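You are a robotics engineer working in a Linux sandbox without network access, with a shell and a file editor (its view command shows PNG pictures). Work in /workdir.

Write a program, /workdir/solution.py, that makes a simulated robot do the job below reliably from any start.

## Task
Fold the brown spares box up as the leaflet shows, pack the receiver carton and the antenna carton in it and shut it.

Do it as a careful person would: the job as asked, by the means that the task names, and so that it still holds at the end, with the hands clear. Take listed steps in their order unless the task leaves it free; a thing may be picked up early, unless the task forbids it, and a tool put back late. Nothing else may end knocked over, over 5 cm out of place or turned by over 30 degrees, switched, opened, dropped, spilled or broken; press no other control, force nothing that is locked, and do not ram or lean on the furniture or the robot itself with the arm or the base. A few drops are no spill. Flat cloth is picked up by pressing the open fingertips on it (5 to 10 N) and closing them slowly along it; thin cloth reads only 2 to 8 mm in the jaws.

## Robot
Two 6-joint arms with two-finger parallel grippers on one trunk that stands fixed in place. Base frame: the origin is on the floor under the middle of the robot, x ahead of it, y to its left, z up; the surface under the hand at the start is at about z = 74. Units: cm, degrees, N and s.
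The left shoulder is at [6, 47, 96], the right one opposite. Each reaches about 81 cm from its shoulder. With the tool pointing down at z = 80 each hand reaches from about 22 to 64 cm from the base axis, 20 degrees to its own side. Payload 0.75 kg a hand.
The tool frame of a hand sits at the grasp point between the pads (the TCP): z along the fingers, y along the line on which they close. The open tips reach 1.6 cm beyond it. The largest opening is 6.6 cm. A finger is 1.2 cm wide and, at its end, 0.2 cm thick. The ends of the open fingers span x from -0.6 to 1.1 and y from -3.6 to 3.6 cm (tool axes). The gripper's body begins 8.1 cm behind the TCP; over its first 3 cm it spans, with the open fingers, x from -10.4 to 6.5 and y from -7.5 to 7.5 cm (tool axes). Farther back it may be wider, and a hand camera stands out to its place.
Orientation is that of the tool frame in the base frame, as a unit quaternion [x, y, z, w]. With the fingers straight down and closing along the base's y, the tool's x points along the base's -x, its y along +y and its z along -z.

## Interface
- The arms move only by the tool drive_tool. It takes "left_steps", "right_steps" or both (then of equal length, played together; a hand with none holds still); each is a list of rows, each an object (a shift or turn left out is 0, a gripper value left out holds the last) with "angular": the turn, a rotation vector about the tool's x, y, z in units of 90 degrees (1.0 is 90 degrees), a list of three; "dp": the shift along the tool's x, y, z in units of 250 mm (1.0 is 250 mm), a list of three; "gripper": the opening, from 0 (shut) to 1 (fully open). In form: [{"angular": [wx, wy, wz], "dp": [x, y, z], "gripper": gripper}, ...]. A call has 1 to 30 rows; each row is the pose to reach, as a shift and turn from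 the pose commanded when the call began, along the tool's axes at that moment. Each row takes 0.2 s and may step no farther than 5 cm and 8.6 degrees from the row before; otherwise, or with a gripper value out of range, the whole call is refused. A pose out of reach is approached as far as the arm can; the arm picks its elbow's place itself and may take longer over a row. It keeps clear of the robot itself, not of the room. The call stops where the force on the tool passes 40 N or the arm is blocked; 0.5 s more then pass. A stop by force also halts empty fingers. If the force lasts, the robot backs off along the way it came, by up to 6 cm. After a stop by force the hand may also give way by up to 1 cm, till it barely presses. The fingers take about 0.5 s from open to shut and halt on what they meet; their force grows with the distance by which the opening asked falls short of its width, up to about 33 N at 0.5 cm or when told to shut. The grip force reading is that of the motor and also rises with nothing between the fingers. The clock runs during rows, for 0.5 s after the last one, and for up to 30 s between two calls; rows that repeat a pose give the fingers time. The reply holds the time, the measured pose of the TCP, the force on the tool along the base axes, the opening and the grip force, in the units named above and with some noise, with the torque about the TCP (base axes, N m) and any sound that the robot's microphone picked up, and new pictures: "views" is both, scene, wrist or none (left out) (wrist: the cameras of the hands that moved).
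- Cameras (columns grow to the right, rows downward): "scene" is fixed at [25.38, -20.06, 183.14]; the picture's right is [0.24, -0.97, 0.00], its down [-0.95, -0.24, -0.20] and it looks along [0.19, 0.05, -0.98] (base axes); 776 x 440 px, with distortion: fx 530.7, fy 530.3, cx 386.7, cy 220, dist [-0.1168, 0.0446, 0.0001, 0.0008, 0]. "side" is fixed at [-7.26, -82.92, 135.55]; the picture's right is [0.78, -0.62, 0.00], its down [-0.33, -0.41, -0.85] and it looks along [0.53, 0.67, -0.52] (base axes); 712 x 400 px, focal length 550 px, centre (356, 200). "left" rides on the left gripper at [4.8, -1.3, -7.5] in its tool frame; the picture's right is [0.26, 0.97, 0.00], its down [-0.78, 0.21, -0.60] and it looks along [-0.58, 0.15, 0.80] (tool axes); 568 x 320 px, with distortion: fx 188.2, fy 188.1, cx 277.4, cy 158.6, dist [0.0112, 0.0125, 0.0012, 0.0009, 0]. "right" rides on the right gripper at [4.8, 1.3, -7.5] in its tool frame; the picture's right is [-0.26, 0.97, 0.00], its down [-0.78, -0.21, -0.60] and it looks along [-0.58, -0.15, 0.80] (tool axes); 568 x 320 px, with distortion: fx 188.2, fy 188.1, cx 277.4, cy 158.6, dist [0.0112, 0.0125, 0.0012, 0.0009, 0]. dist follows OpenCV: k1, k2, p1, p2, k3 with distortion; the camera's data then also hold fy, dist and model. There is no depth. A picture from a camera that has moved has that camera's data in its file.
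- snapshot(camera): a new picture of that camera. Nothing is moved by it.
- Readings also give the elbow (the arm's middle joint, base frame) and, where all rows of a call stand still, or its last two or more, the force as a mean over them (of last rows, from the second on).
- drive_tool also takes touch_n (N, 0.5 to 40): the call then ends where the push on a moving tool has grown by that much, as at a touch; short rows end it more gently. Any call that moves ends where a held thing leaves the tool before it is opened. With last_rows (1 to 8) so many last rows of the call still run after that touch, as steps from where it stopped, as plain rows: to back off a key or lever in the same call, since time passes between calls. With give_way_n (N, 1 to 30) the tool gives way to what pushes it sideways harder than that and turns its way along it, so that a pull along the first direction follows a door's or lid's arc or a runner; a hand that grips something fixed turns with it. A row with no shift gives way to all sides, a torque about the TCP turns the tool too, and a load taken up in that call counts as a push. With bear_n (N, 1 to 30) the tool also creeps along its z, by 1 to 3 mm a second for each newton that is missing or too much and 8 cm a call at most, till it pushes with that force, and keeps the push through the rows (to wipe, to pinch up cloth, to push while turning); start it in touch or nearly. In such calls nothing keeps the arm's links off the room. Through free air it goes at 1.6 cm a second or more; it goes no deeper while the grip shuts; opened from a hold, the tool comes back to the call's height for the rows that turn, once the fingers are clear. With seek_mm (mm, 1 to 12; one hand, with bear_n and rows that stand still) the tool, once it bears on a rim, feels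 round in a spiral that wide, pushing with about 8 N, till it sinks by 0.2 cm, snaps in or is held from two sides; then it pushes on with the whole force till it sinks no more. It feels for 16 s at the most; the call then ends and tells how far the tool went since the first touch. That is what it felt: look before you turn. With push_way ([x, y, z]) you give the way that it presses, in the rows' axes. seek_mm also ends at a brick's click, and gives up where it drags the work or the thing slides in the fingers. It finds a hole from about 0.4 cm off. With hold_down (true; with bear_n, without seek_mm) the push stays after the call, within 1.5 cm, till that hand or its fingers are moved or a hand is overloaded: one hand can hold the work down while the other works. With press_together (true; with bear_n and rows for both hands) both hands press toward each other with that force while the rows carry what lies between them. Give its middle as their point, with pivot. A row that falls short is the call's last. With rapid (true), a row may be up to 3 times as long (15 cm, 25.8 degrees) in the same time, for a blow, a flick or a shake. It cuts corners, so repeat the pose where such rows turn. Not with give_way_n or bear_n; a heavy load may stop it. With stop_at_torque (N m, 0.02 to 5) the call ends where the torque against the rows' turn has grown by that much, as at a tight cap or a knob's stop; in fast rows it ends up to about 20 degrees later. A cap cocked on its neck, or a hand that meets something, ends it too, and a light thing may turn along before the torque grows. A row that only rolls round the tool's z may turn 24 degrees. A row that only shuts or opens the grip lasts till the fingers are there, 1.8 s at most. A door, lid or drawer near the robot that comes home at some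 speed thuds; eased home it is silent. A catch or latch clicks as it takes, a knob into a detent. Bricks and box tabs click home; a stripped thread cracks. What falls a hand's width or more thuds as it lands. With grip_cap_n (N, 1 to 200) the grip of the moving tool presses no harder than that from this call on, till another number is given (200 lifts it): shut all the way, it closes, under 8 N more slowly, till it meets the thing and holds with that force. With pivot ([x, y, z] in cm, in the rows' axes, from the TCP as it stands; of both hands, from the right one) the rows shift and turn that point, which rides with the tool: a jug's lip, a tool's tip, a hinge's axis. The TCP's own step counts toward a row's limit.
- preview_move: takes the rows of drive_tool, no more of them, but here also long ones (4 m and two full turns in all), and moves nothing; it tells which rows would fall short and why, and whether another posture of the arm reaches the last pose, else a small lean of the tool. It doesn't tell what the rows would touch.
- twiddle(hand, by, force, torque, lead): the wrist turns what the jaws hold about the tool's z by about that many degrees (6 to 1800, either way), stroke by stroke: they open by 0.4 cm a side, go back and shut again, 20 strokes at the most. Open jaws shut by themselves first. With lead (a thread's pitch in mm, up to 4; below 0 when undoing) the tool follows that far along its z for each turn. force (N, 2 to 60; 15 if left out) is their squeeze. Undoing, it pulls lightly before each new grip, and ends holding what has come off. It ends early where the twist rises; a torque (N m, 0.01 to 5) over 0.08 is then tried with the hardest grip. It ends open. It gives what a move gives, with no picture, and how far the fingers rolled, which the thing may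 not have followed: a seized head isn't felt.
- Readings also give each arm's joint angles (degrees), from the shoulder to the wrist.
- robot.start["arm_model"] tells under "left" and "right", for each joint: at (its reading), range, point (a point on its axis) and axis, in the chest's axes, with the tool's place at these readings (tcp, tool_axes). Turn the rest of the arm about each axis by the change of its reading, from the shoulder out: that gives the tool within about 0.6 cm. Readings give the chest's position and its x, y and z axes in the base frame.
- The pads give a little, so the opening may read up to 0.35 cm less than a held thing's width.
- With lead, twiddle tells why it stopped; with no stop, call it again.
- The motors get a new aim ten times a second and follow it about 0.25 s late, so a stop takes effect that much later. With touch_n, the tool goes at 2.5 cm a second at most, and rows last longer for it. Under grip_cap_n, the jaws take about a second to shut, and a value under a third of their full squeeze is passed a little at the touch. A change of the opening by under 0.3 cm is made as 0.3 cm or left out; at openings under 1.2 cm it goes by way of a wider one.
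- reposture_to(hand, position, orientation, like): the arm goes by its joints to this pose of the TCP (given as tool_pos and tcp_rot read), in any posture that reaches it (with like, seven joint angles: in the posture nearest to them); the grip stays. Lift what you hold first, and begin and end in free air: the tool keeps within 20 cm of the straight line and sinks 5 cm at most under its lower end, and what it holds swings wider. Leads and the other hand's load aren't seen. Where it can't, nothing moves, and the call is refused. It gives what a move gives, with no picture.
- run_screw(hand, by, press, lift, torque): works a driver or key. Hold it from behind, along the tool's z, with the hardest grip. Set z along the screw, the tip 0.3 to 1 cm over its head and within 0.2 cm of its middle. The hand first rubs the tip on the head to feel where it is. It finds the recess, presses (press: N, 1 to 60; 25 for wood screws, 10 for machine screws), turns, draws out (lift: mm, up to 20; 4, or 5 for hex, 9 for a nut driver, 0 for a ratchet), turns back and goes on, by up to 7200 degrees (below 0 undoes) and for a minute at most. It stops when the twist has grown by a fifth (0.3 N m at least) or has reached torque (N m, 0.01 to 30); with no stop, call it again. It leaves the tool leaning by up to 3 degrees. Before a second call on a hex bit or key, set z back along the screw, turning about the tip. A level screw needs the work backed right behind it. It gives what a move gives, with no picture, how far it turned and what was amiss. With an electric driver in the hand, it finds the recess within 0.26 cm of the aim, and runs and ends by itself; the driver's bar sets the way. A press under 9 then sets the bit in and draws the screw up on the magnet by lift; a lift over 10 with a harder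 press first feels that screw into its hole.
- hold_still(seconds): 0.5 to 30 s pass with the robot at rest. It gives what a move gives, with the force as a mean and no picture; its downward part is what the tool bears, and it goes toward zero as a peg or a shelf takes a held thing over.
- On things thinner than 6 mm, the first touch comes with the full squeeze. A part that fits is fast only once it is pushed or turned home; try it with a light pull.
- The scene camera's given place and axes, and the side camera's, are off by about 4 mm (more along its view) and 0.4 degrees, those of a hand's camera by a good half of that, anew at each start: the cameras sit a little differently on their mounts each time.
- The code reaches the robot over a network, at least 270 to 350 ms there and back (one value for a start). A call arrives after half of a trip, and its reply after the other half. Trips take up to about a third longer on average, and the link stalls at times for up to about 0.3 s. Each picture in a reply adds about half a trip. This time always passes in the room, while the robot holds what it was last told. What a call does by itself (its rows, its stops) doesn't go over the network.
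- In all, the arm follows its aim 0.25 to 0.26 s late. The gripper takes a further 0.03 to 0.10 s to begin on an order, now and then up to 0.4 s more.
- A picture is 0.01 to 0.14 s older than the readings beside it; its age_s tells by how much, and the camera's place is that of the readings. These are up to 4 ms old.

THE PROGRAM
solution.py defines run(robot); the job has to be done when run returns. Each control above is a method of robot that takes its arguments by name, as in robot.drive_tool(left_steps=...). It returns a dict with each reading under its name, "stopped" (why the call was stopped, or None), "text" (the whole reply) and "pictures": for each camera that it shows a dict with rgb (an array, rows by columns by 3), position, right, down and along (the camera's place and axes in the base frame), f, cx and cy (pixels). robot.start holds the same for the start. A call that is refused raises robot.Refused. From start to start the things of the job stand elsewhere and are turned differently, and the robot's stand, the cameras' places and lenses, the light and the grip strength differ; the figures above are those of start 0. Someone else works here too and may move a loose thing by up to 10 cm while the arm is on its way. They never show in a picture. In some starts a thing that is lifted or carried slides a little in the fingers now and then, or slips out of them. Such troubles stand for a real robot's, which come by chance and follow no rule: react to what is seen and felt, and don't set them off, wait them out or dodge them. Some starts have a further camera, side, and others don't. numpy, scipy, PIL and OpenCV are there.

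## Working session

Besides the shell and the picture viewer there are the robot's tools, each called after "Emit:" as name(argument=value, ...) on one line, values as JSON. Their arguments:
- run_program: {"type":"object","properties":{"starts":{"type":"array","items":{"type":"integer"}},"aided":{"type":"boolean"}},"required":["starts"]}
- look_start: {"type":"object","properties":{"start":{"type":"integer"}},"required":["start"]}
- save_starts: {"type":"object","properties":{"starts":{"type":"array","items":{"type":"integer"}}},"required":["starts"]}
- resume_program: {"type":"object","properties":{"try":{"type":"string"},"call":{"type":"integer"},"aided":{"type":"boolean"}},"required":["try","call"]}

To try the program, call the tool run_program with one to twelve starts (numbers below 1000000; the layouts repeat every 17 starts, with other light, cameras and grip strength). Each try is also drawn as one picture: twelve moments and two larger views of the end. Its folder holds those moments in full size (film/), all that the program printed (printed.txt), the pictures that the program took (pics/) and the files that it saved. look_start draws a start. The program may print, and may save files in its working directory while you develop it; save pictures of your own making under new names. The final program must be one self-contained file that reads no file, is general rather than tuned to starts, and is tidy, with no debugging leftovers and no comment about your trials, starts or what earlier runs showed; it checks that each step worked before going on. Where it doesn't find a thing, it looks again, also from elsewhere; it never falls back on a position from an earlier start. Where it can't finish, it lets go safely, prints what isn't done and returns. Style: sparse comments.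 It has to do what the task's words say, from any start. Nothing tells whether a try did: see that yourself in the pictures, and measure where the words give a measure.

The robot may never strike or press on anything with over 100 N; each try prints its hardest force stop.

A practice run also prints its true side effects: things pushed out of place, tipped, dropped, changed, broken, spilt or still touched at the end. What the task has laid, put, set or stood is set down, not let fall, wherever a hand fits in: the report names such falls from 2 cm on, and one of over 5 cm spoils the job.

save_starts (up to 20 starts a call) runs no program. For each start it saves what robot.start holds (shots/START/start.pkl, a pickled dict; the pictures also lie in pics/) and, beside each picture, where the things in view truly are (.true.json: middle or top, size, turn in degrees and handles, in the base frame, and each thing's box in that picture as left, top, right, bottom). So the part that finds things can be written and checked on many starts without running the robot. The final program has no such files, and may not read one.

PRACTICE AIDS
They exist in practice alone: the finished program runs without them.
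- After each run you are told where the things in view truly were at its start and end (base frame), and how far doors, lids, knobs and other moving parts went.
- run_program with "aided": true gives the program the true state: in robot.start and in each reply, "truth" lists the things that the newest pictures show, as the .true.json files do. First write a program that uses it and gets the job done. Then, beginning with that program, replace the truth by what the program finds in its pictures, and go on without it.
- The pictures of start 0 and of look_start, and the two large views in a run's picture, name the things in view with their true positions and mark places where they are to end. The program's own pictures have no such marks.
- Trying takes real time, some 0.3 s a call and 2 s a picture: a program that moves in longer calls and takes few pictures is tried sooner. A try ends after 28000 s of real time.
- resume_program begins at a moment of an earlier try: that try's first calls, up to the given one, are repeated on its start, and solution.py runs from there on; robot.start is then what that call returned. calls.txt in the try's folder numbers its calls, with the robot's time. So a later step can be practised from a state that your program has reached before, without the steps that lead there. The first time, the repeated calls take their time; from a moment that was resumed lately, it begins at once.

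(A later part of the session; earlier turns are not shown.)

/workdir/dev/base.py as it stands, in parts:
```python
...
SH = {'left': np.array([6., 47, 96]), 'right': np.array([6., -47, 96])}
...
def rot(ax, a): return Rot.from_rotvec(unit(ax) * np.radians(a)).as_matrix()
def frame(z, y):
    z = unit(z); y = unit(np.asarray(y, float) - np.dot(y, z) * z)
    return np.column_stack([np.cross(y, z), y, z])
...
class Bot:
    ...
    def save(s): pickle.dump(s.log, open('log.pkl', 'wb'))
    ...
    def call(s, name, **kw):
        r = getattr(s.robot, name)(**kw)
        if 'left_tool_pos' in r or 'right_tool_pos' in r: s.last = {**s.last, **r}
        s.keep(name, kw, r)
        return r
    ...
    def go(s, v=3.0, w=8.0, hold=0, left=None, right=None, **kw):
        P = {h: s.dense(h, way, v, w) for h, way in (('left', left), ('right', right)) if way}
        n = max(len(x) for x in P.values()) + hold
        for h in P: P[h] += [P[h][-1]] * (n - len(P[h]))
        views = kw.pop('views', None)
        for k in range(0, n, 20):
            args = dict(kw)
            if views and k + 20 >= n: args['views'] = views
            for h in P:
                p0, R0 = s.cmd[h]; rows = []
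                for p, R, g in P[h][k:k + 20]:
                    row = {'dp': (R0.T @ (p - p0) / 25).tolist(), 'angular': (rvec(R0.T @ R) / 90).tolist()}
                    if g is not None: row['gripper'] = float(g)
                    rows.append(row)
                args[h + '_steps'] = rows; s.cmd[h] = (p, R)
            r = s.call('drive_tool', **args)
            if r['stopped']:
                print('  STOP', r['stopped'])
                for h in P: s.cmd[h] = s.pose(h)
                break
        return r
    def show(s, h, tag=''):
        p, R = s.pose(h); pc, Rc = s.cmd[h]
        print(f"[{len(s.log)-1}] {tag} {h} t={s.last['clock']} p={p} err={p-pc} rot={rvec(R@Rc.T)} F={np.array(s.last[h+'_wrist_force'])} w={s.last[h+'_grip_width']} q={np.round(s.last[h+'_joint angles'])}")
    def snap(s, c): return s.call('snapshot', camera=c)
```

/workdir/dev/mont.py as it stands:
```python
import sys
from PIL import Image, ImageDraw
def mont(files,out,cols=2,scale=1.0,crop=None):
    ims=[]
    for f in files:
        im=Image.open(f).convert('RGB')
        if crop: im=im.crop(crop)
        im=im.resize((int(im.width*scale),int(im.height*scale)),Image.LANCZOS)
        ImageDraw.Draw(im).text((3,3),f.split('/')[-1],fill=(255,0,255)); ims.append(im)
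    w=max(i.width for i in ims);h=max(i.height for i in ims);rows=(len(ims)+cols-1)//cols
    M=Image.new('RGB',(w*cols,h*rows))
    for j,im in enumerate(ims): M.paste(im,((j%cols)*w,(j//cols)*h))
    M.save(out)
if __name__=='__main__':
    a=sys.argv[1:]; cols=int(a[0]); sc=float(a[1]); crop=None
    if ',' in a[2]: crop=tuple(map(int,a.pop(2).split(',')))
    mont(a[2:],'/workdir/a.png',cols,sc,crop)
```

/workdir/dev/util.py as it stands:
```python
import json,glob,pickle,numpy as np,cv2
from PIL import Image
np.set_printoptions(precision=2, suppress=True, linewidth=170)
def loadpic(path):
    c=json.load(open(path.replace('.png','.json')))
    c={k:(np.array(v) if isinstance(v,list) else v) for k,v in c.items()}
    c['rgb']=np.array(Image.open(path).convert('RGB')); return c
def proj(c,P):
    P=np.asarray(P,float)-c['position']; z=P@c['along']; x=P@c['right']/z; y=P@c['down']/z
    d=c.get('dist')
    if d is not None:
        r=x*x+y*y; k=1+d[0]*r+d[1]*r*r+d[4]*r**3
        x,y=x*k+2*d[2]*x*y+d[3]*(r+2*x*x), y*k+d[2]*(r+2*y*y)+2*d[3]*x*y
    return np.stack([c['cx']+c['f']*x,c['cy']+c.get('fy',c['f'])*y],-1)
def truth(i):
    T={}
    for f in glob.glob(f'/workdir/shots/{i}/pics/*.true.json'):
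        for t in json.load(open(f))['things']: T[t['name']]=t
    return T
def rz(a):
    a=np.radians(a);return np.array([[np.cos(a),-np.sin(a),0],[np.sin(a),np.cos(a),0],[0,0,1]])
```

View /workdir/a.png

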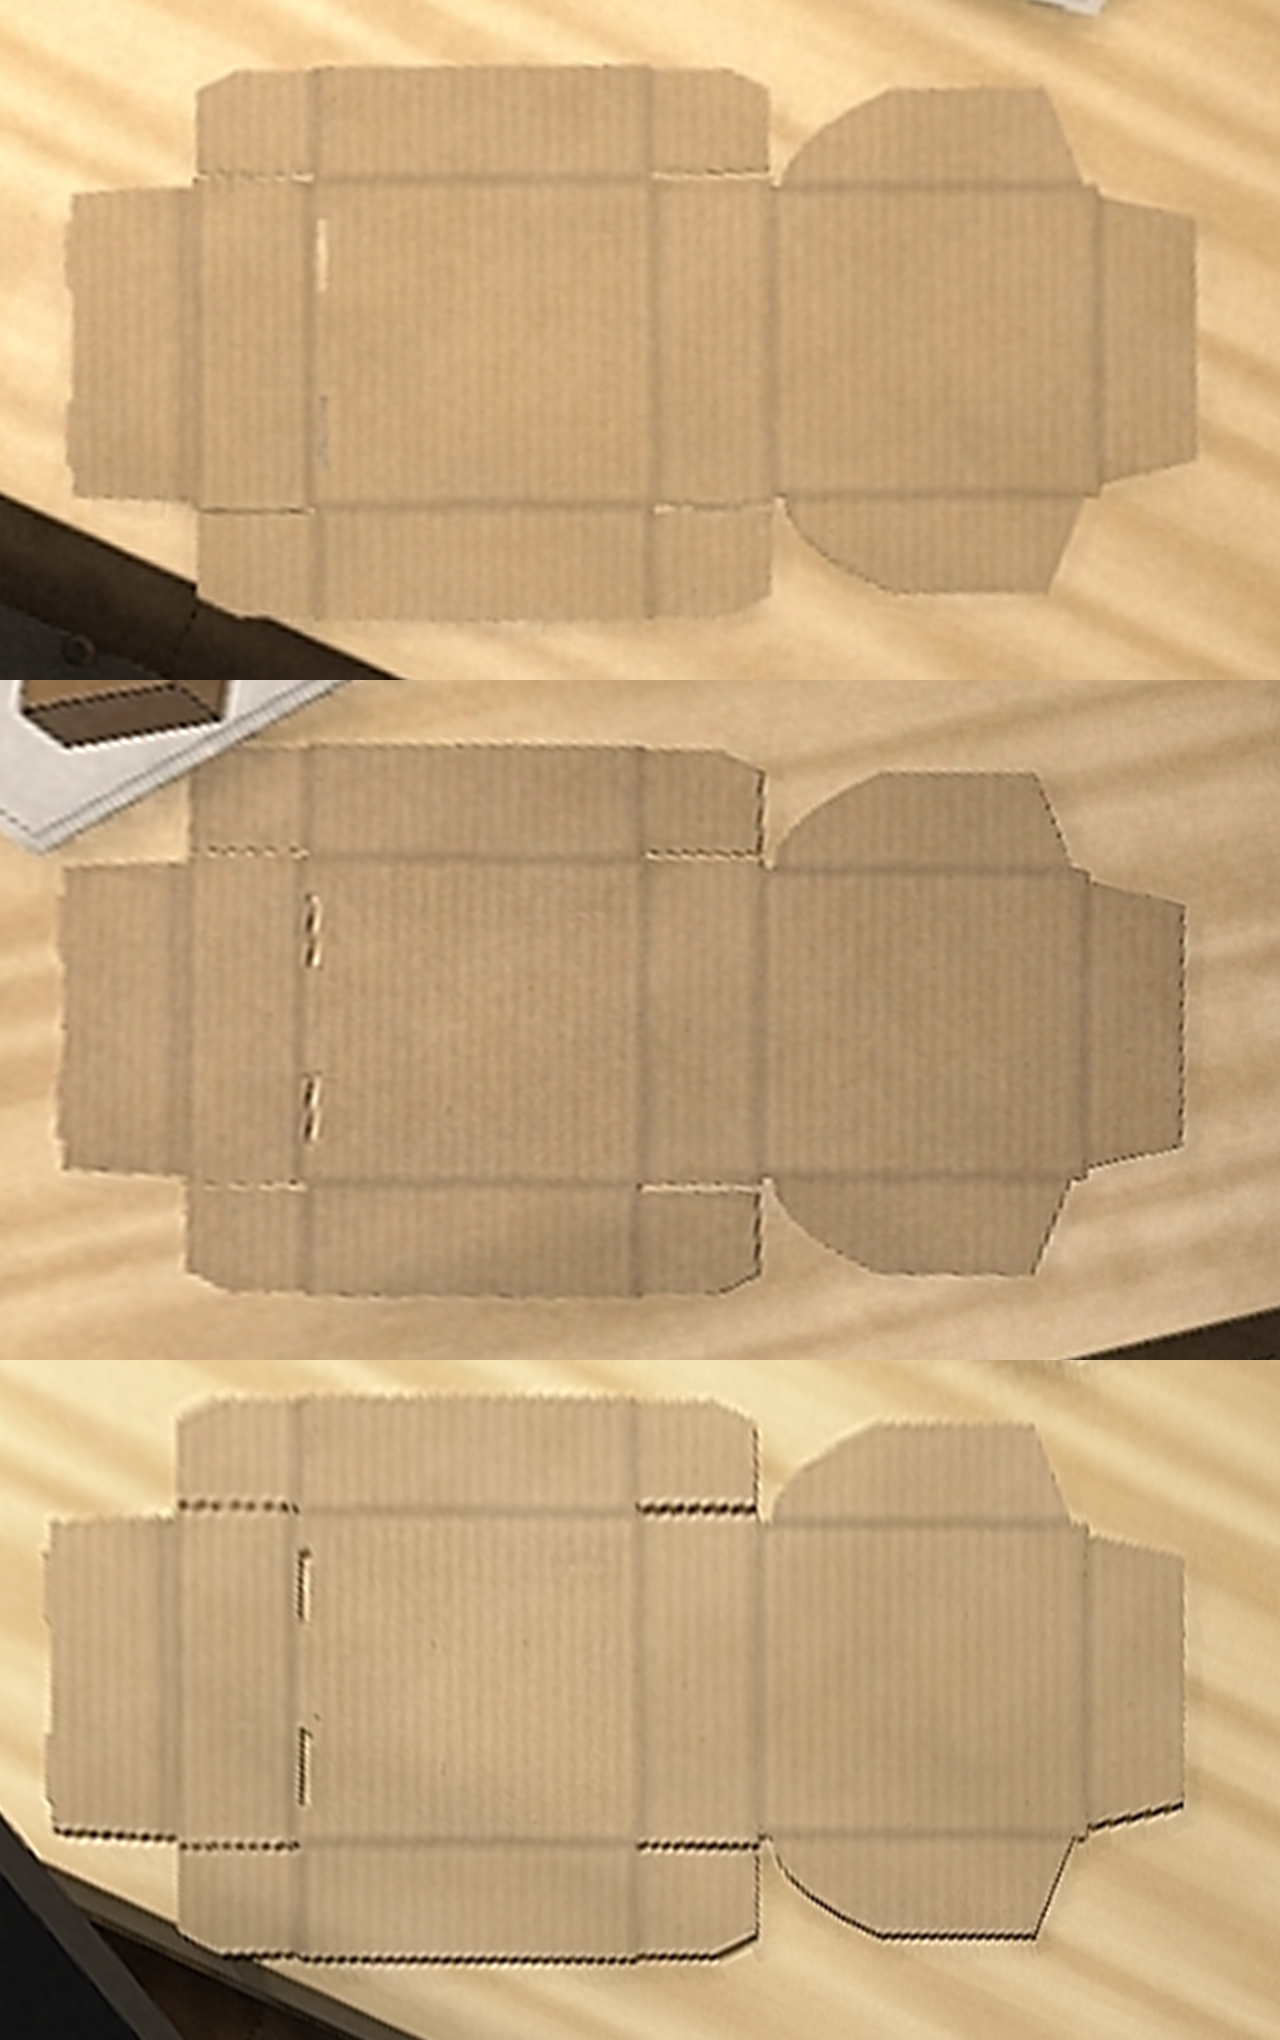

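```bash
cd /workdir
cat > dev/kin.py <<'E'
LIM = np.array([[-175, 175], [-104, 70], [2, 178], [-175, 175], [-105, 126], [-175, 175.]])
L1, L2, L3, BEND = 30.594, 30.0, 20.0, 11.31
def rx(a): return rot([1, 0, 0], a)
def ry(a): return rot([0, 1, 0], a)
SGN = {'left': -1, 'right': 1}
FLANGE = np.array([[0, 0, 1.], [0, 1, 0], [-1, 0, 0]])
def fk(h, q, links=False):
    s = SGN[h]; W = rz(s * q[0])
    elbow = SH[h] + W @ ry(q[1] + BEND) @ [0, 0, L1]
    F = W @ ry(q[1] + q[2] - 90); wrist = elbow + F[:, 0] * L2
    R = F @ rx(s * q[3]) @ ry(q[4]) @ rx(s * q[5]) @ FLANGE
    return (elbow, wrist) if links else (wrist + R[:, 2] * L3, R)
def ik(h, p, R):
    s = SGN[h]; d = p - R[:, 2] * L3 - SH[h]; n = np.linalg.norm(d)
    az = np.degrees(np.arctan2(d[1], d[0])); n = min(n, L1 + L2 - 1e-6)
    a = np.degrees(np.arccos((L1 ** 2 + n * n - L2 ** 2) / (2 * L1 * n)))
    b = np.degrees(np.arccos((n * n - L1 ** 2 - L2 ** 2) / (2 * L1 * L2)))
    q1 = np.degrees(np.arctan2(np.hypot(d[0], d[1]), d[2])) - a - BEND; q2 = b + BEND
    M = (rz(az) @ ry(q1 + q2 - 90)).T @ R @ FLANGE.T
    q4 = np.degrees(np.arccos(np.clip(M[0, 0], -1, 1)))
    q3 = np.degrees(np.arctan2(M[1, 0], -M[2, 0])); q5 = np.degrees(np.arctan2(M[0, 1], M[0, 2]))
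    return np.array([s * az, q1, q2, s * q3, q4, s * q5])
E
cat dev/base.py dev/kin.py > dev/lib.py; cd dev; cat > t.py <<'E'
from lib import *
L=pickle.load(open('../runs/002_start0/log.pkl','rb'))
pq={}
for i,(n,a,d,cmd) in enumerate(L):
    for h in SH:
        if h+'_tool_pos' not in d or (i and h+'_steps' not in a): continue
        p=np.array(d[h+'_tool_pos']);R=Rot.from_quat(d[h+'_tcp_rot']).as_matrix()
        q=ik(h,p,R); qr=np.delete(d[h+'_joint angles'],2); qc=ik(h,*cmd[h])
        print(i,h[0],'ikerr',np.abs(q-qr).max().round(2),'lag',q-qc,'dir',np.round(qc-pq.get(h,qc)))
        pq[h]=qc
E
python3 t.py
```

```text
0 l ikerr 0.09 lag [0. 0. 0. 0. 0. 0.] dir [0. 0. 0. 0. 0. 0.]
0 r ikerr 0.09 lag [0. 0. 0. 0. 0. 0.] dir [0. 0. 0. 0. 0. 0.]
1 l ikerr 0.1 lag [-0.47  0.27 -0.13  0.87 -0.03 -0.62] dir [-44. -38.  46.  -0.  -9. -44.]
1 r ikerr 0.16 lag [-0.07 -0.38  1.18  0.62  0.02  0.01] dir [-67. -19.  13.  -0.   5. -66.]
4 r ikerr 0.15 lag [-0.38 -0.98  0.96  0.33 -0.33 -0.74] dir [36. 36. -5.  5.  3. 34.]
5 r ikerr 0.13 lag [-0.27 -0.55  0.51 -0.14  0.   -0.45] dir [21.  4. -3. 11. -5. 16.]
6 r ikerr 0.11 lag [-0.11 -0.43  0.51 -0.51 -0.23 -0.06] dir [ 16.  13. -24.   8.   5.  17.]
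7 r ikerr 0.14 lag [0.26 0.98 0.66 0.33 0.23 0.25] dir [-12. -17.  -6. -24.  -3.  -6.]
8 r ikerr 0.16 lag [ 0.03 -0.4   0.56  0.87  0.56 -0.83] dir [ -0.  10.  -3. -20. -30.   7.]
9 r ikerr 0.08 lag [-0.15  1.02 -0.74 -0.31  0.26  0.23] dir [  4. -18.  16.  20.  26.  -3.]
10 l ikerr 0.19 lag [-0.45 -0.6   0.73  0.66 -0.01 -0.38] dir [  18.   30.   14.   78.  -47. -135.]
10 r ikerr 0.18 lag [-0.03 -0.15  0.4  -0.24  0.14 -0.2 ] dir [ 21.  20. -12.   0.  -7.  21.]
11 r ikerr 0.19 lag [-0.02 -0.06  0.05 -0.41  0.54  0.6 ] dir [  0.   0.   0.   0.   0. -75.]
13 r ikerr 0.24 lag [-0.01  0.11 -0.2  -0.57  0.22 -0.17] dir [ 0.  0.  0.  0.  0. 90.]
15 l ikerr 0.13 lag [ 0.09 -0.66  1.    0.74 -0.7  -0.88] dir [  1. -20. -13. -78.  37. 154.]
15 r ikerr 0.13 lag [ 0.18 -0.13 -1.01  0.03  0.57  0.63] dir [-25.  -3.  15.  -0. -12. -40.]
16 r ikerr 0.22 lag [ 0.23 -0.39 -0.84 -0.05  0.55  0.6 ] dir [  0.   7.   2.  -0. -10.   0.]
17 r ikerr 0.19 lag [ 0.24 -0.19 -0.95 -0.09  0.64  0.64] dir [ 0.  1.  0. -0. -1.  0.]
18 r ikerr 0.19 lag [ 0.13 -0.2  -0.89  0.15  0.46  0.39] dir [ 0.  1.  0. -0. -1.  0.]
19 r ikerr 0.22 lag [ 0.16 -0.32 -0.85  0.07  0.44  0.46] dir [ 0.  1.  0. -0. -1.  0.]
20 r ikerr 0.32 lag [ 0.2  -0.35 -0.54 -0.05  0.22  0.58] dir [ 0.  1. -0. -0. -1.  0.]
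21 r ikerr 0.15 lag [ 0.19 -0.86 -0.61 -0.05  0.8   0.57] dir [ 0.  1. -0. -0. -1.  0.]
22 r ikerr 0.12 lag [ 0.19 -1.44 -0.63 -0.05  1.41  0.57] dir [ 0.  1. -0. -0. -1.  0.]
23 r ikerr 0.08 lag [ 0.16 -2.05 -0.57 -0.01  1.79  0.52] dir [ 0.  1. -0. -0. -1.  0.]
24 r ikerr 0.16 lag [ 0.19 -2.66 -0.51 -0.02  1.93  0.43] dir [ 0.  1. -0. -0. -1.  0.]
25 r ikerr 0.13 lag [ 0.23 -3.35 -0.44  0.01  1.99  0.45] dir [ 0.  1. -0. -0. -1.  0.]
26 r ikerr 0.12 lag [ 0.19 -2.09 -0.51  0.05  0.63  0.28] dir [ 0. -1.  0.  0.  1.  0.]
27 r ikerr 0.12 lag [ 0.18 -0.84 -0.66  0.13 -0.38  0.33] dir [ 0. -1.  0. -0.  1.  0.]
28 r ikerr 0.12 lag [ 0.19  0.21 -0.37  0.08  0.26  0.25] dir [ 0. -1.  0.  0.  1.  0.]
29 r ikerr 0.11 lag [ 0.14  1.11 -0.32  0.17  0.23  0.15] dir [ 0. -1. -0.  0.  1.  0.]
30 r ikerr 0.16 lag [ 0.12  1.07 -0.19  0.17  0.14  0.13] dir [ 0. -1. -0.  0.  1.  0.]
```

```bash
cd /workdir/dev; cat > t.py <<'E'
from util import *
from scipy.spatial.transform import Rotation as Rot
L=pickle.load(open('../runs/002_start0/log.pkl','rb'))
def toolcam(f,i,h):
    c=loadpic(f); d=L[i][2]; p=np.array(d[h+'_tool_pos']);R=Rot.from_quat(d[h+'_tcp_rot']).as_matrix()
    c['position']=R.T@(c['position']-p)
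    for k in('right','down','along'): c[k]=R.T@c[k]
    return c
P='../runs/002_start0/pics/'
c=toolcam(P+'004_right.png',4,'right'); print({k:c[k] for k in('position','right','down','along')})
s=40
def view(c,fn,gain=1):
    u,v=np.meshgrid(np.arange(-6,6,1/s),np.arange(-12,3,1/s))
    m=proj(c,fn(u,v)).astype(np.float32); im=cv2.remap(c['rgb'],m[...,0],m[...,1],cv2.INTER_CUBIC)
    im=(255*(im/255.)**0.5).astype(np.uint8)
    for k in range(0,16): 
        cv2.line(im,(0,k*s),(12*s,k*s),(0,160,255) if k!=12 else (255,0,0),1); cv2.line(im,(k*s,0),(k*s,15*s),(0,160,255) if k!=6 else (255,0,0),1)
    return im
a=view(c,lambda u,v:np.stack([u,0*u-3.3,v],-1)); b=view(c,lambda u,v:np.stack([u,0*u+3.3,v],-1))
c2=loadpic(P+'014_left.png'); d=L[11][2]; p=np.array(d['right_tool_pos']);R=Rot.from_quat(d['right_tcp_rot']).as_matrix()
e=view(c2,lambda u,v:np.stack([0*u,u,v],-1)@R.T+p)
c2=loadpic(P+'012_left.png'); d=L[10][2]; p=np.array(d['right_tool_pos']);R=Rot.from_quat(d['right_tcp_rot']).as_matrix()
f=view(c2,lambda u,v:np.stack([u,0*u+3.3,v],-1)@R.T+p)
Image.fromarray(np.hstack([a,b,e,f])).save('../a.png')
E
python3 t.py
```

```text
{'position': array([ 4.74,  1.32, -7.5 ]), 'right': array([-0.26,  0.97, -0.  ]), 'down': array([-0.78, -0.21, -0.6 ]), 'along': array([-0.58, -0.15,  0.8 ])}
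```

View /workdir/a.png

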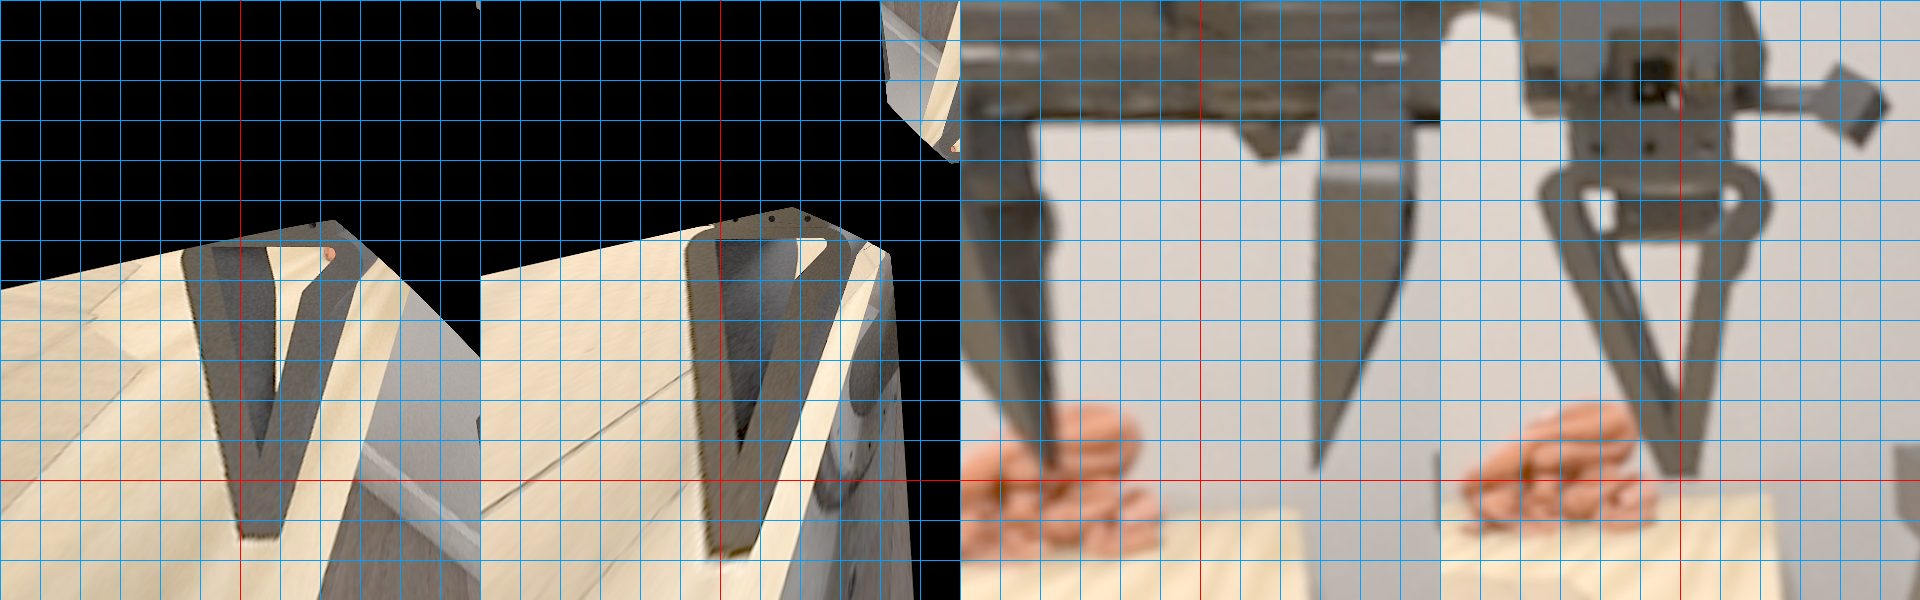

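```bash
cd /workdir
cat > dev/aid.py <<'E'
SHORT = {'right side': 'RS', 'left side': 'LS', 'right front ear': 'RFE', 'right back ear': 'RBE', 'left front ear': 'LFE', 'left back ear': 'LBE',
         'front wall': 'FW', 'wall top': 'WT', 'inner wall': 'IW', 'back wall': 'BW', 'lid': 'LID', 'right lid wing': 'RW', 'left lid wing': 'LW'}
class Truth:
    def __init__(s, B): s.B = B; s.T = {}; s.take(B.robot.start)
    def take(s, r):
        s.new = {t['name']: t for t in r.get('truth', [])}; s.T.update(s.new)
        b = s.T.get('brown spares box')
        if b: s.c = np.array([b['centre'][0], b['centre'][1], 74.0]); s.R = rz(b['yaw'])
    def look(s, tag='', cam='scene'):
        s.take(s.B.snap(cam)); b = s.T['brown spares box']
        print(f'[{len(s.B.log)-1}]', tag, b['centre'], b['yaw'], b['tilt'], ' '.join(f"{SHORT.get(n[17:], n[17:])}={t['now']}" for n, t in s.new.items() if 'now' in t and abs(t['now']) > 0.5))
    def W(s, *p): return s.c + s.R @ np.array(p, float)
    def tool(s, p, z, y, off=(0.4, 0, 1.6)):
        R = s.R @ frame(z, y); return s.W(*p) - R @ np.array(off), R
def sd(a): return np.sin(np.radians(a))
def cd(a): return np.cos(np.radians(a))
E
cat > dev/e2.py <<'E'
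def run(robot):
    B = Bot(robot); T = Truth(B)
    try:
        zl, yl = [0, sd(30), -cd(30)], [1, 0, 0]
        hold = lambda z: T.tool((-3, -4, z), zl, yl)
        t = 30
        zr, yr = [-sd(t), 0, -cd(t)], [-1, 0, 0]
        sc = lambda x, z: T.tool((x, 4, z), zr, yr, (0.4, -3.3, 1.6))
        print(ik('left', *hold(0)), ik('right', *sc(14, 0)))
        B.go(left=[hold(12)], right=[sc(16, 14)])
        B.go(left=[hold(2), hold(-1)], right=[sc(16, 2), sc(16, 1)], v=2, hold=2)
        B.go(right=[sc(16, -0.7)], v=0.5, hold=2); B.show('left'); B.show('right')
        T.look('down'); B.snap('right')
        B.go(right=[sc(13, -0.6)], v=0.5, hold=2); B.show('right'); T.look('push'); B.snap('right')
        arc = lambda a, r=5.0: sc(8.15 + r * cd(a), 0.15 + r * sd(a))
        for a in (10, 20, 40):
            B.go(right=[arc(a)], v=0.5, hold=2); B.show('right'); T.look(f'arc {a}')
        B.snap('right')
        for a in (60, 90):
            B.go(right=[arc(a, 4.5)], v=1, hold=2); B.show('right'); T.look(f'arc {a}')
        B.go(right=[arc(40, 6)], v=1, hold=2); T.look('back')
        B.call('hold_still', seconds=5); T.look('later')
    finally:
        B.save()
E
cat > mk.sh <<'E'
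#!/bin/sh
cd /workdir/dev; cat base.py kin.py aid.py "$@" > ../solution.py
E
chmod +x mk.sh; ./mk.sh e2.py; cd dev; cat base.py kin.py aid.py > lib.py; cat > t.py <<'E'
from lib import *
R0=rz(164);c=np.array([40.5,1.8,74])
def tool(p,z,y,off=(0.4,0,1.6)):
    R=R0@frame(z,y); return c+R0@np.array(p,float)-R@off,R
for y in (1,-1):
    print(y,ik('left',*tool((-3,-4,0),[0,sd(30),-cd(30)],[y,0,0])), frame([0,sd(30),-cd(30)],[y,0,0])[:,0])
    print(y,ik('right',*tool((14,4,0),[-sd(30),0,-cd(30)],[y,0,0],(0.4,3.3*y,1.6))), frame([-sd(30),0,-cd(30)],[y,0,0])[:,0])
E
python3 t.py
```

```text
1 [37.13 52.42 72.18 37.38 50.2  87.99] [-0.    0.87  0.5 ]
1 [ 76.42  51.58  69.72 -33.63  64.41  18.82] [0. 1. 0.]
-1 [ 37.84  52.39  71.32  36.94  50.55 -90.71] [-0.   -0.87 -0.5 ]
-1 [  76.45   50.11   72.75  -34.05   63.13 -160.18] [-0. -1.  0.]
```

```bash
cd /workdir; sed -i 's/zr, yr = \[-sd(t), 0, -cd(t)\], \[-1, 0, 0\]/zr, yr = [-sd(t), 0, -cd(t)], [1, 0, 0]/; s/(0.4, -3.3, 1.6))/(0.4, 3.3, 1.6))/; s/hold = lambda z: T.tool((-3, -4, z), zl, yl)/hold = lambda z: T.tool((-3, -5, z), zl, yl)/' dev/e2.py; ./mk.sh e2.py
```

```text
(no output)
```

Emit:
run_program(starts=[10], aided=true)

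```text
start 10: the program ran to its end; ended at 34 s after 23 calls; force stops 0; side effects: spares box is still touched; picture: runs/003_start10/film.png
truly, at the start (base frame, cm): brown spares box middle [40.5, 1.8, 74.1], turned 164.0 degrees; receiver carton middle [33.3, 29.1, 74.8], turned -5.0 degrees; brown spares box inside top [40.5, 1.6, 74.3], turned 164.0 degrees; antenna carton middle [49.5, 30.0, 74.8], turned -103.0 degrees; brown spares box back wall middle [37.4, -9.3, 74.1], turned to -0.0 degrees (shut 90.0, open 0.0); brown spares box right back ear middle [26.9, -6.0, 74.1], turned to 0.0 degrees (shut 90.0, open 0.0); brown spares box right side middle [29.9, 4.8, 74.1], turned to -0.0 degrees (shut 90.0, open 0.0); brown spares box left back ear middle [48.0, -12.1, 74.1], turned to 0.0 degrees (shut 90.0, open 0.0); brown spares box left side middle [51.1, -1.3, 74.1], turned to -0.0 degrees (shut 90.0, open 0.0); brown spares box lid middle [34.3, -19.9, 74.1], turned to 0.0 degrees (shut 90.0, open 0.0); brown spares box right lid wing middle [24.7, -17.5, 74.1], turned to 0.0 degrees (shut 90.0, open 0.0); brown spares box front wall middle [43.7, 12.8, 74.1], turned to -0.0 degrees (shut 90.0, open 0.0); brown spares box right front ear middle [33.1, 15.6, 74.1], turned to -0.0 degrees (shut 90.0, open 0.0); brown spares box wall top middle [44.6, 15.9, 74.1], turned to -0.0 degrees (shut 90.0, open 0.0); brown spares box left lid wing middle [43.8, -23.0, 74.1], turned to 0.0 degrees (shut 90.0, open 0.0); brown spares box left front ear middle [54.2, 9.5, 74.1], turned to -0.0 degrees (shut 90.0, open 0.0)
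truly, at the end (base frame, cm): brown spares box middle [40.6, 1.7, 74.1], turned 164.0 degrees; receiver carton middle [33.3, 29.1, 74.8], turned -5.0 degrees; brown spares box inside top [40.5, 1.5, 74.3], turned 164.0 degrees; antenna carton middle [49.5, 30.0, 74.8], turned -103.0 degrees; brown spares box front wall middle [43.7, 12.8, 74.1], turned to 0.0 degrees (shut 90.0, open 0.0); brown spares box wall top middle [44.6, 15.8, 74.1], turned to -0.0 degrees (shut 90.0, open 0.0); brown spares box left front ear middle [54.2, 9.5, 74.1], turned to 0.0 degrees (shut 90.0, open 0.0); brown spares box left side middle [51.1, -1.3, 74.1], turned to 0.0 degrees (shut 90.0, open 0.0); brown spares box right side middle [30.0, 4.7, 74.1], turned to 0.0 degrees (shut 90.0, open 0.0); brown spares box inner wall middle [45.5, 18.9, 74.1], turned to -0.0 degrees (shut 90.0, open 0.0); brown spares box right back ear middle [26.9, -6.1, 74.2], turned to 0.0 degrees (shut 90.0, open 0.0); brown spares box right front ear middle [33.1, 15.6, 74.1], turned to 0.0 degrees (shut 90.0, open 0.0); brown spares box back wall middle [37.4, -9.4, 74.1], turned to 0.0 degrees (shut 90.0, open 0.0); brown spares box left back ear middle [48.0, -12.2, 74.2], turned to 0.0 degrees (shut 90.0, open 0.0); brown spares box right lid wing middle [24.7, -17.5, 74.1], turned to 0.0 degrees (shut 90.0, open 0.0); brown spares box lid middle [34.3, -19.9, 74.1], turned to -0.0 degrees (shut 90.0, open 0.0)
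truly, parts that move: brown spares box back wall turns from 90 (shut) to 0 (open) degrees: -0 at the start, -0 to -0 on the way, 0 at the end; brown spares box right back ear turns from 90 (shut) to 0 (open) degrees: 0 at the start, 0 to 0 on the way, 0 at the end; brown spares box right side turns from 90 (shut) to 0 (open) degrees: -0 at the start, -0 to -0 on the way, 0 at the end; brown spares box left back ear turns from 90 (shut) to 0 (open) degrees: 0 at the start, 0 to 0 on the way, 0 at the end; brown spares box left side turns from 90 (shut) to 0 (open) degrees: -0 at the start, -0 to -0 on the way, 0 at the end; brown spares box lid turns from 90 (shut) to 0 (open) degrees: 0 at the start, 0 to 0 on the way, -0 at the end; brown spares box right lid wing turns from 90 (shut) to 0 (open) degrees: 0 at the start, 0 to 0 on the way, 0 at the end; brown spares box front wall turns from 90 (shut) to 0 (open) degrees: -0 at the start, -0 to -0 on the way, 0 at the end
[36.1  51.8  73.48 37.69 50.17 86.58] [ 76.42  51.58  69.72 -33.63  64.41  18.82]
[3]  left t=6.2 p=[45.51  6.87 76.13] err=[ 0.43 -0.01  1.94] rot=[-0.22 -0.21  0.33] F=[0.2 1.4 5.5] w=6.59 q=[36. 51.  0. 73. 37. 51. 87.]
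[3]  right t=6.2 p=[26.5   2.47 80.82] err=[0.39 0.29 4.48] rot=[ 0.51 -0.53  0.01] F=[-0.3 -2.6  6.5] w=6.59 q=[ 78.  48.   0.  68. -33.  69.  18.]
[4] down [40.5, 1.7, 74.1] 164.0 0 
[6]  right t=10.1 p=[26.96  2.74 80.71] err=[-2.03  1.48  4.27] rot=[ 1.59 -0.28  1.81] F=[-4.1  7.6  6.6] w=6.59 q=[ 78.  48.   0.  69. -33.  66.  17.]
[7] push [40.5, 1.7, 74.1] 164.0 0 
[9]  right t=13.4 p=[29.19  1.13 80.83] err=[ 0.27 -0.15  2.78] rot=[-0.49 -0.35 -0.29] F=[ 1.2  8.2 -2.9] w=6.59 q=[ 75.  48.   0.  70. -33.  68.  16.]
[10] arc 10 [40.6, 1.7, 74.1] 164.0 0 
[11]  right t=15.6 p=[29.19  1.06 81.4 ] err=[-0.05 -0.15  2.5 ] rot=[-0.92 -0.25  0.12] F=[ 1.3  5.7 -3.8] w=6.59 q=[ 75.  47.   0.  70. -33.  69.  15.]
[12] arc 20 [40.6, 1.7, 74.1] 164.0 0 
[13]  right t=18.1 p=[29.82  0.71 82.8 ] err=[-0.25 -0.26  2.4 ] rot=[-1.33 -0.11  0.16] F=[ 0.6  4.1 -4.1] w=6.59 q=[ 74.  46.   0.  69. -33.  70.  13.]
[14] arc 40 [40.6, 1.7, 74.1] 164.0 0 
[16]  right t=21.1 p=[31.42  0.08 83.36] err=[-0.17 -0.46  2.28] rot=[-1.51 -0.   -0.06] F=[-0.7  0.9 -4.5] w=6.59 q=[ 72.  45.   0.  69. -33.  70.  11.]
[17] arc 60 [40.6, 1.7, 74.1] 164.0 0 
[18]  right t=23.5 p=[33.49 -0.44 84.02] err=[-0.26 -0.36  2.33] rot=[-1.51  0.18  0.03] F=[-0.3  0.6 -4.1] w=6.59 q=[ 70.  45.   0.  68. -33.  70.   8.]
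[19] arc 90 [40.6, 1.7, 74.1] 164.0 0 
[21] back [40.6, 1.7, 74.1] 164.0 0 
[23] later [40.6, 1.7, 74.1] 164.0 0
```

```bash
cd /workdir/dev; cat > txt.py <<'E'
import pickle,sys
L=pickle.load(open(f'/workdir/runs/{sys.argv[1]}/log.pkl','rb'))
std=('clock','_tool_pos','_tcp_rot','_wrist_force','_ft_torque','_grip_width','_grasp_force','_joint angles','_elbow','chest','joints allow','mean force')
for i,(n,a,d,c) in enumerate(L):
    t=[l for l in d['text'].split('\n') if not any(s in l.split(':')[0] for s in std) and l!='taken']
    if t: print(i,n,t)
E
python3 txt.py 003_start10; cd ../runs/003_start10; ls pics | grep png | tr '\n' ' '; python3 ../../dev/mont.py 2 1 pics/001_scene.png pics/002_right.png ../../shots/10/pics/000_side.png film/05*
```

```text
2 drive_tool ["right hand out of reach, approached as far as the arm can: row 6 (row 6: the arm would meet the robot's body; short by 0.9 cm and 0.0 degrees)"]
3 drive_tool ["right hand out of reach, approached as far as the arm can: row 1 (row 1: the arm would meet the robot's body; short by 0.4 cm and 0.0 degrees)"]
000_left.png 000_right.png 000_scene.png 000_side.png 005_scene.png 006_right.png 008_scene.png 009_right.png 011_scene.png 013_scene.png 015_scene.png 016_right.png 018_scene.png 020_scene.png 022_scene.png 025_scene.png Traceback (most recent call last):
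  File "/workdir/runs/003_start10/../../dev/mont.py", line 17, in <module>
    mont(a[2:],'/workdir/a.png',cols,sc,crop)
    ~~~~^^^^^^^^^^^^^^^^^^^^^^^^^^^^^^^^^^^^^
  File "/workdir/runs/003_start10/../../dev/mont.py", line 6, in mont
    im=Image.open(f).convert('RGB')
       ~~~~~~~~~~^^^
    fp = builtins.open(filename, "rb")
FileNotFoundError: [Errno 2] No such file or directory: 'pics/001_scene.png'
```

View /workdir/a.png

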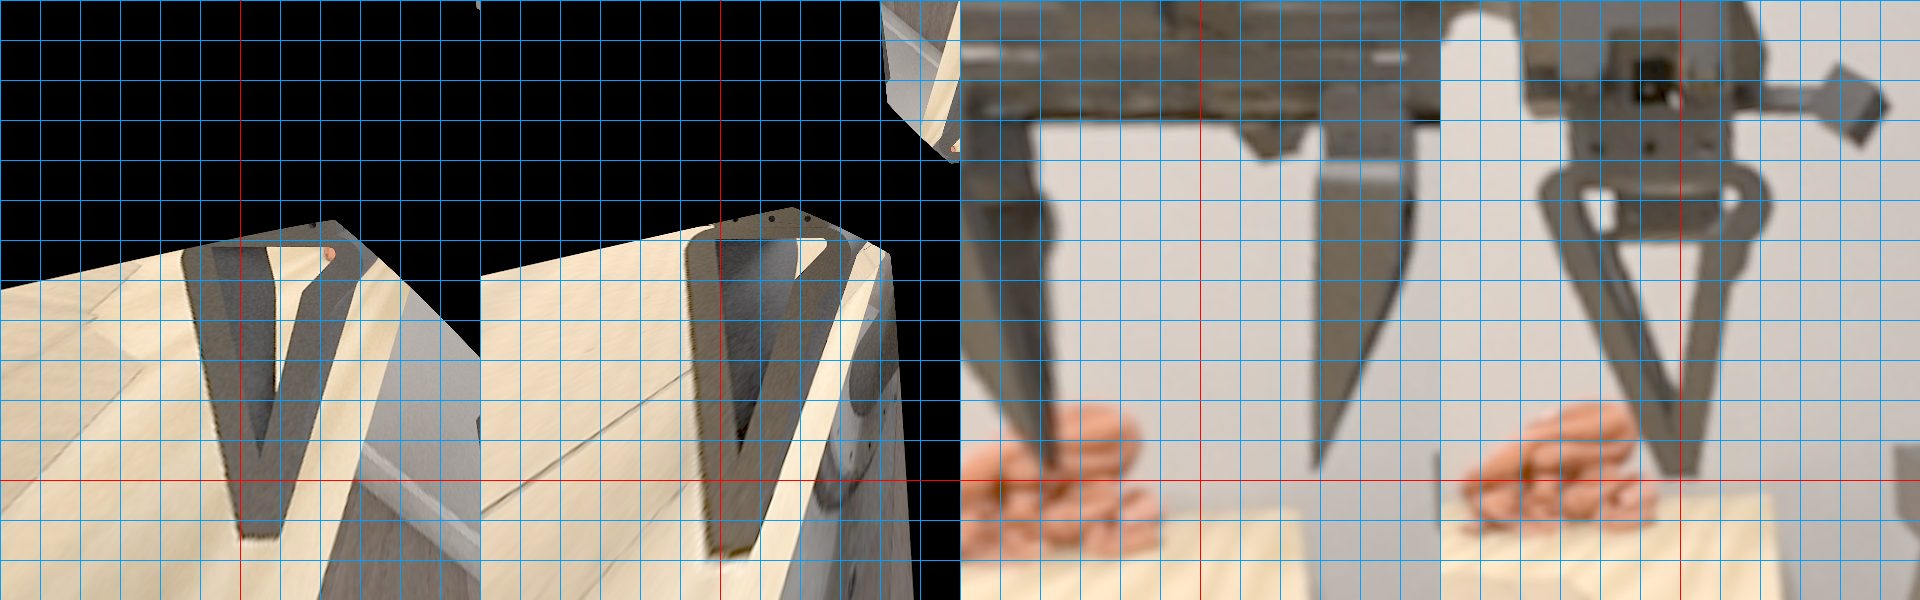

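```bash
cd /workdir/dev; cat > t.py <<'E'
from util import *
outs=[]
for i,cam in ((2,'scene'),(13,'scene'),(8,'scene'),(4,'scene'),(3,'side'),(1,'side')):
    c=loadpic(f'../shots/{i}/pics/000_{cam}.png'); s=5
    u,v=np.meshgrid(np.arange(70,-70,-1/s),np.arange(50,-30,-1/s))
    m=proj(c,np.stack([v,u,0*u+80],-1)).astype(np.float32); im=cv2.remap(c['rgb'],m[...,0],m[...,1],cv2.INTER_CUBIC)
    im=(255*(im/255.)**0.6).astype(np.uint8)
    for k in range(0,15): 
        cv2.line(im,(0,k*50),(700,k*50),(0,160,255) if k!=5 else (255,0,0),1); cv2.line(im,(k*50,0),(k*50,400),(0,160,255) if k!=7 else (255,0,0),1)
    outs.append(im)
Image.fromarray(np.vstack([np.hstack(outs[k:k+2]) for k in (0,2,4)])).save('../a.png')
E
python3 t.py
```

```text
(no output)
```

View /workdir/a.png

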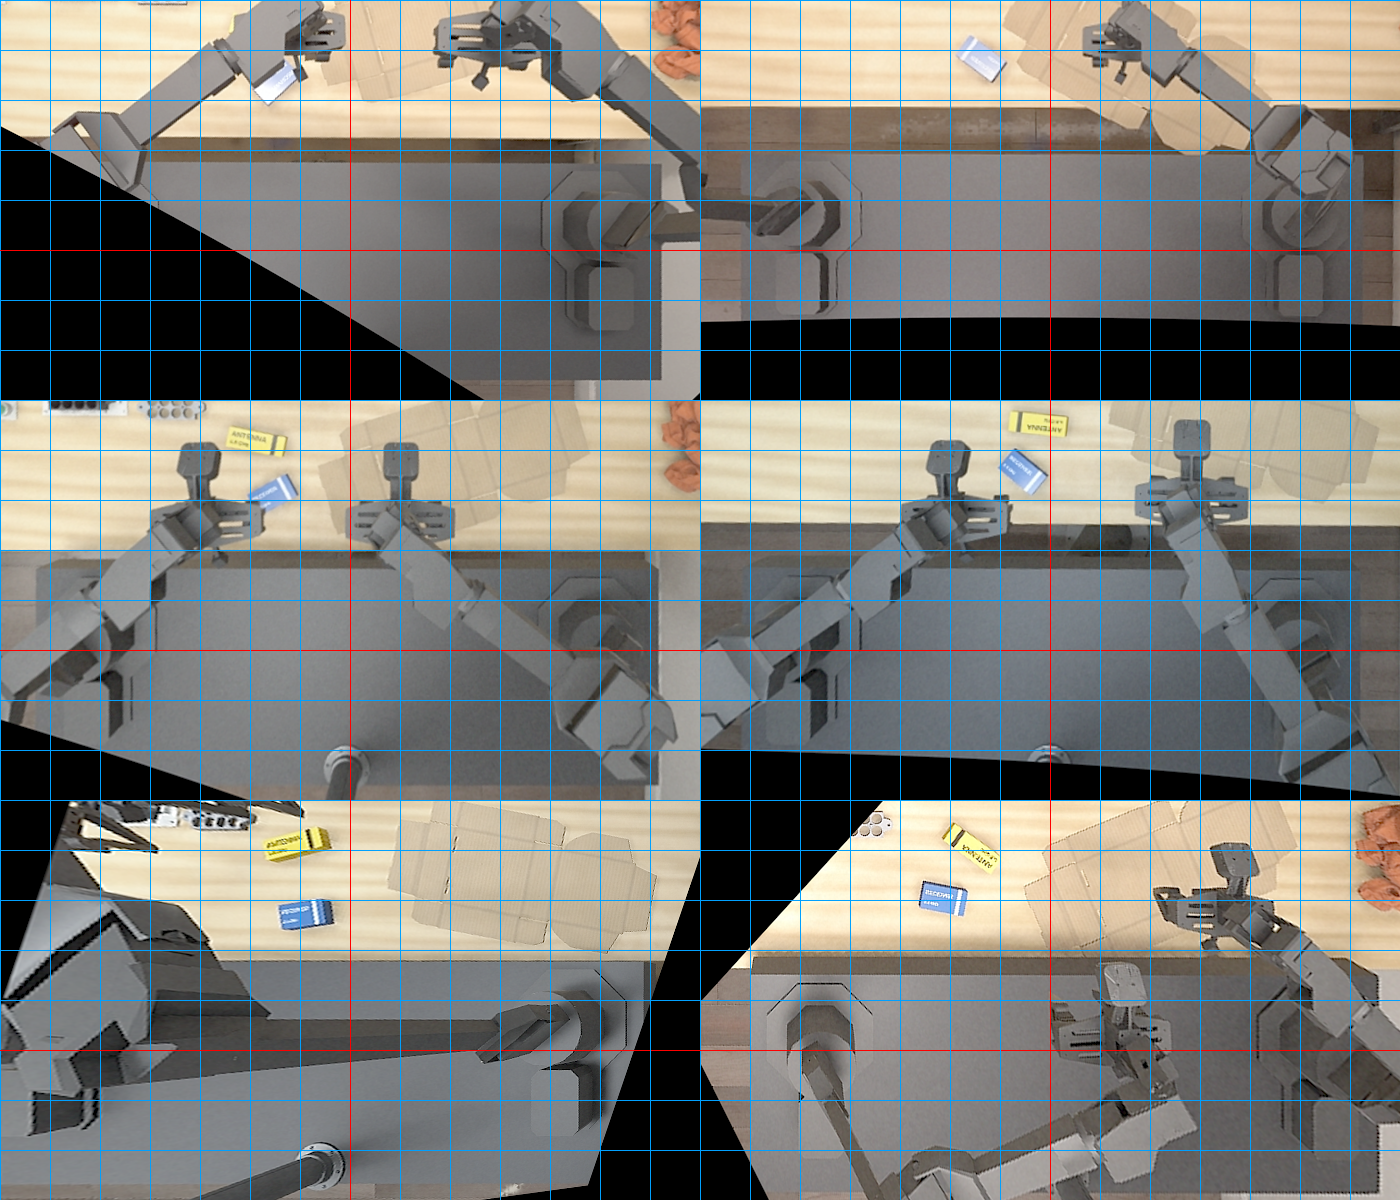

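```bash
cd /workdir
python3 - <<'E'
s=open('dev/base.py').read()
s=s.replace("            if r['stopped']:","""            odd = [l for l in r['text'].split('\\n') if 'reach' in l or 'sound' in l or 'heard' in l]
            if odd: print('  NOTE', odd)
            if r['stopped']:""")
open('dev/base.py','w').write(s)
s=open('dev/e2.py').read()
s=s.replace("t = 30","t = 8").replace("sc = lambda x, z: T.tool((x, 4, z)","sc = lambda x, z: T.tool((x, 3, z)").replace("sc(16,","sc(15.3,").replace("hold(-1)","hold(-1.3)").replace("(-3, -5, z)","(-4, -6, z)")
s=s.replace("        print(ik('left', *hold(0)), ik('right', *sc(14, 0)))\n","").replace("B.show('right'); T.look(f'arc {a}')","T.look(f'arc {a}')")
open('dev/e2.py','w').write(s)
E
./mk.sh e2.py
```

```text
(no output)
```

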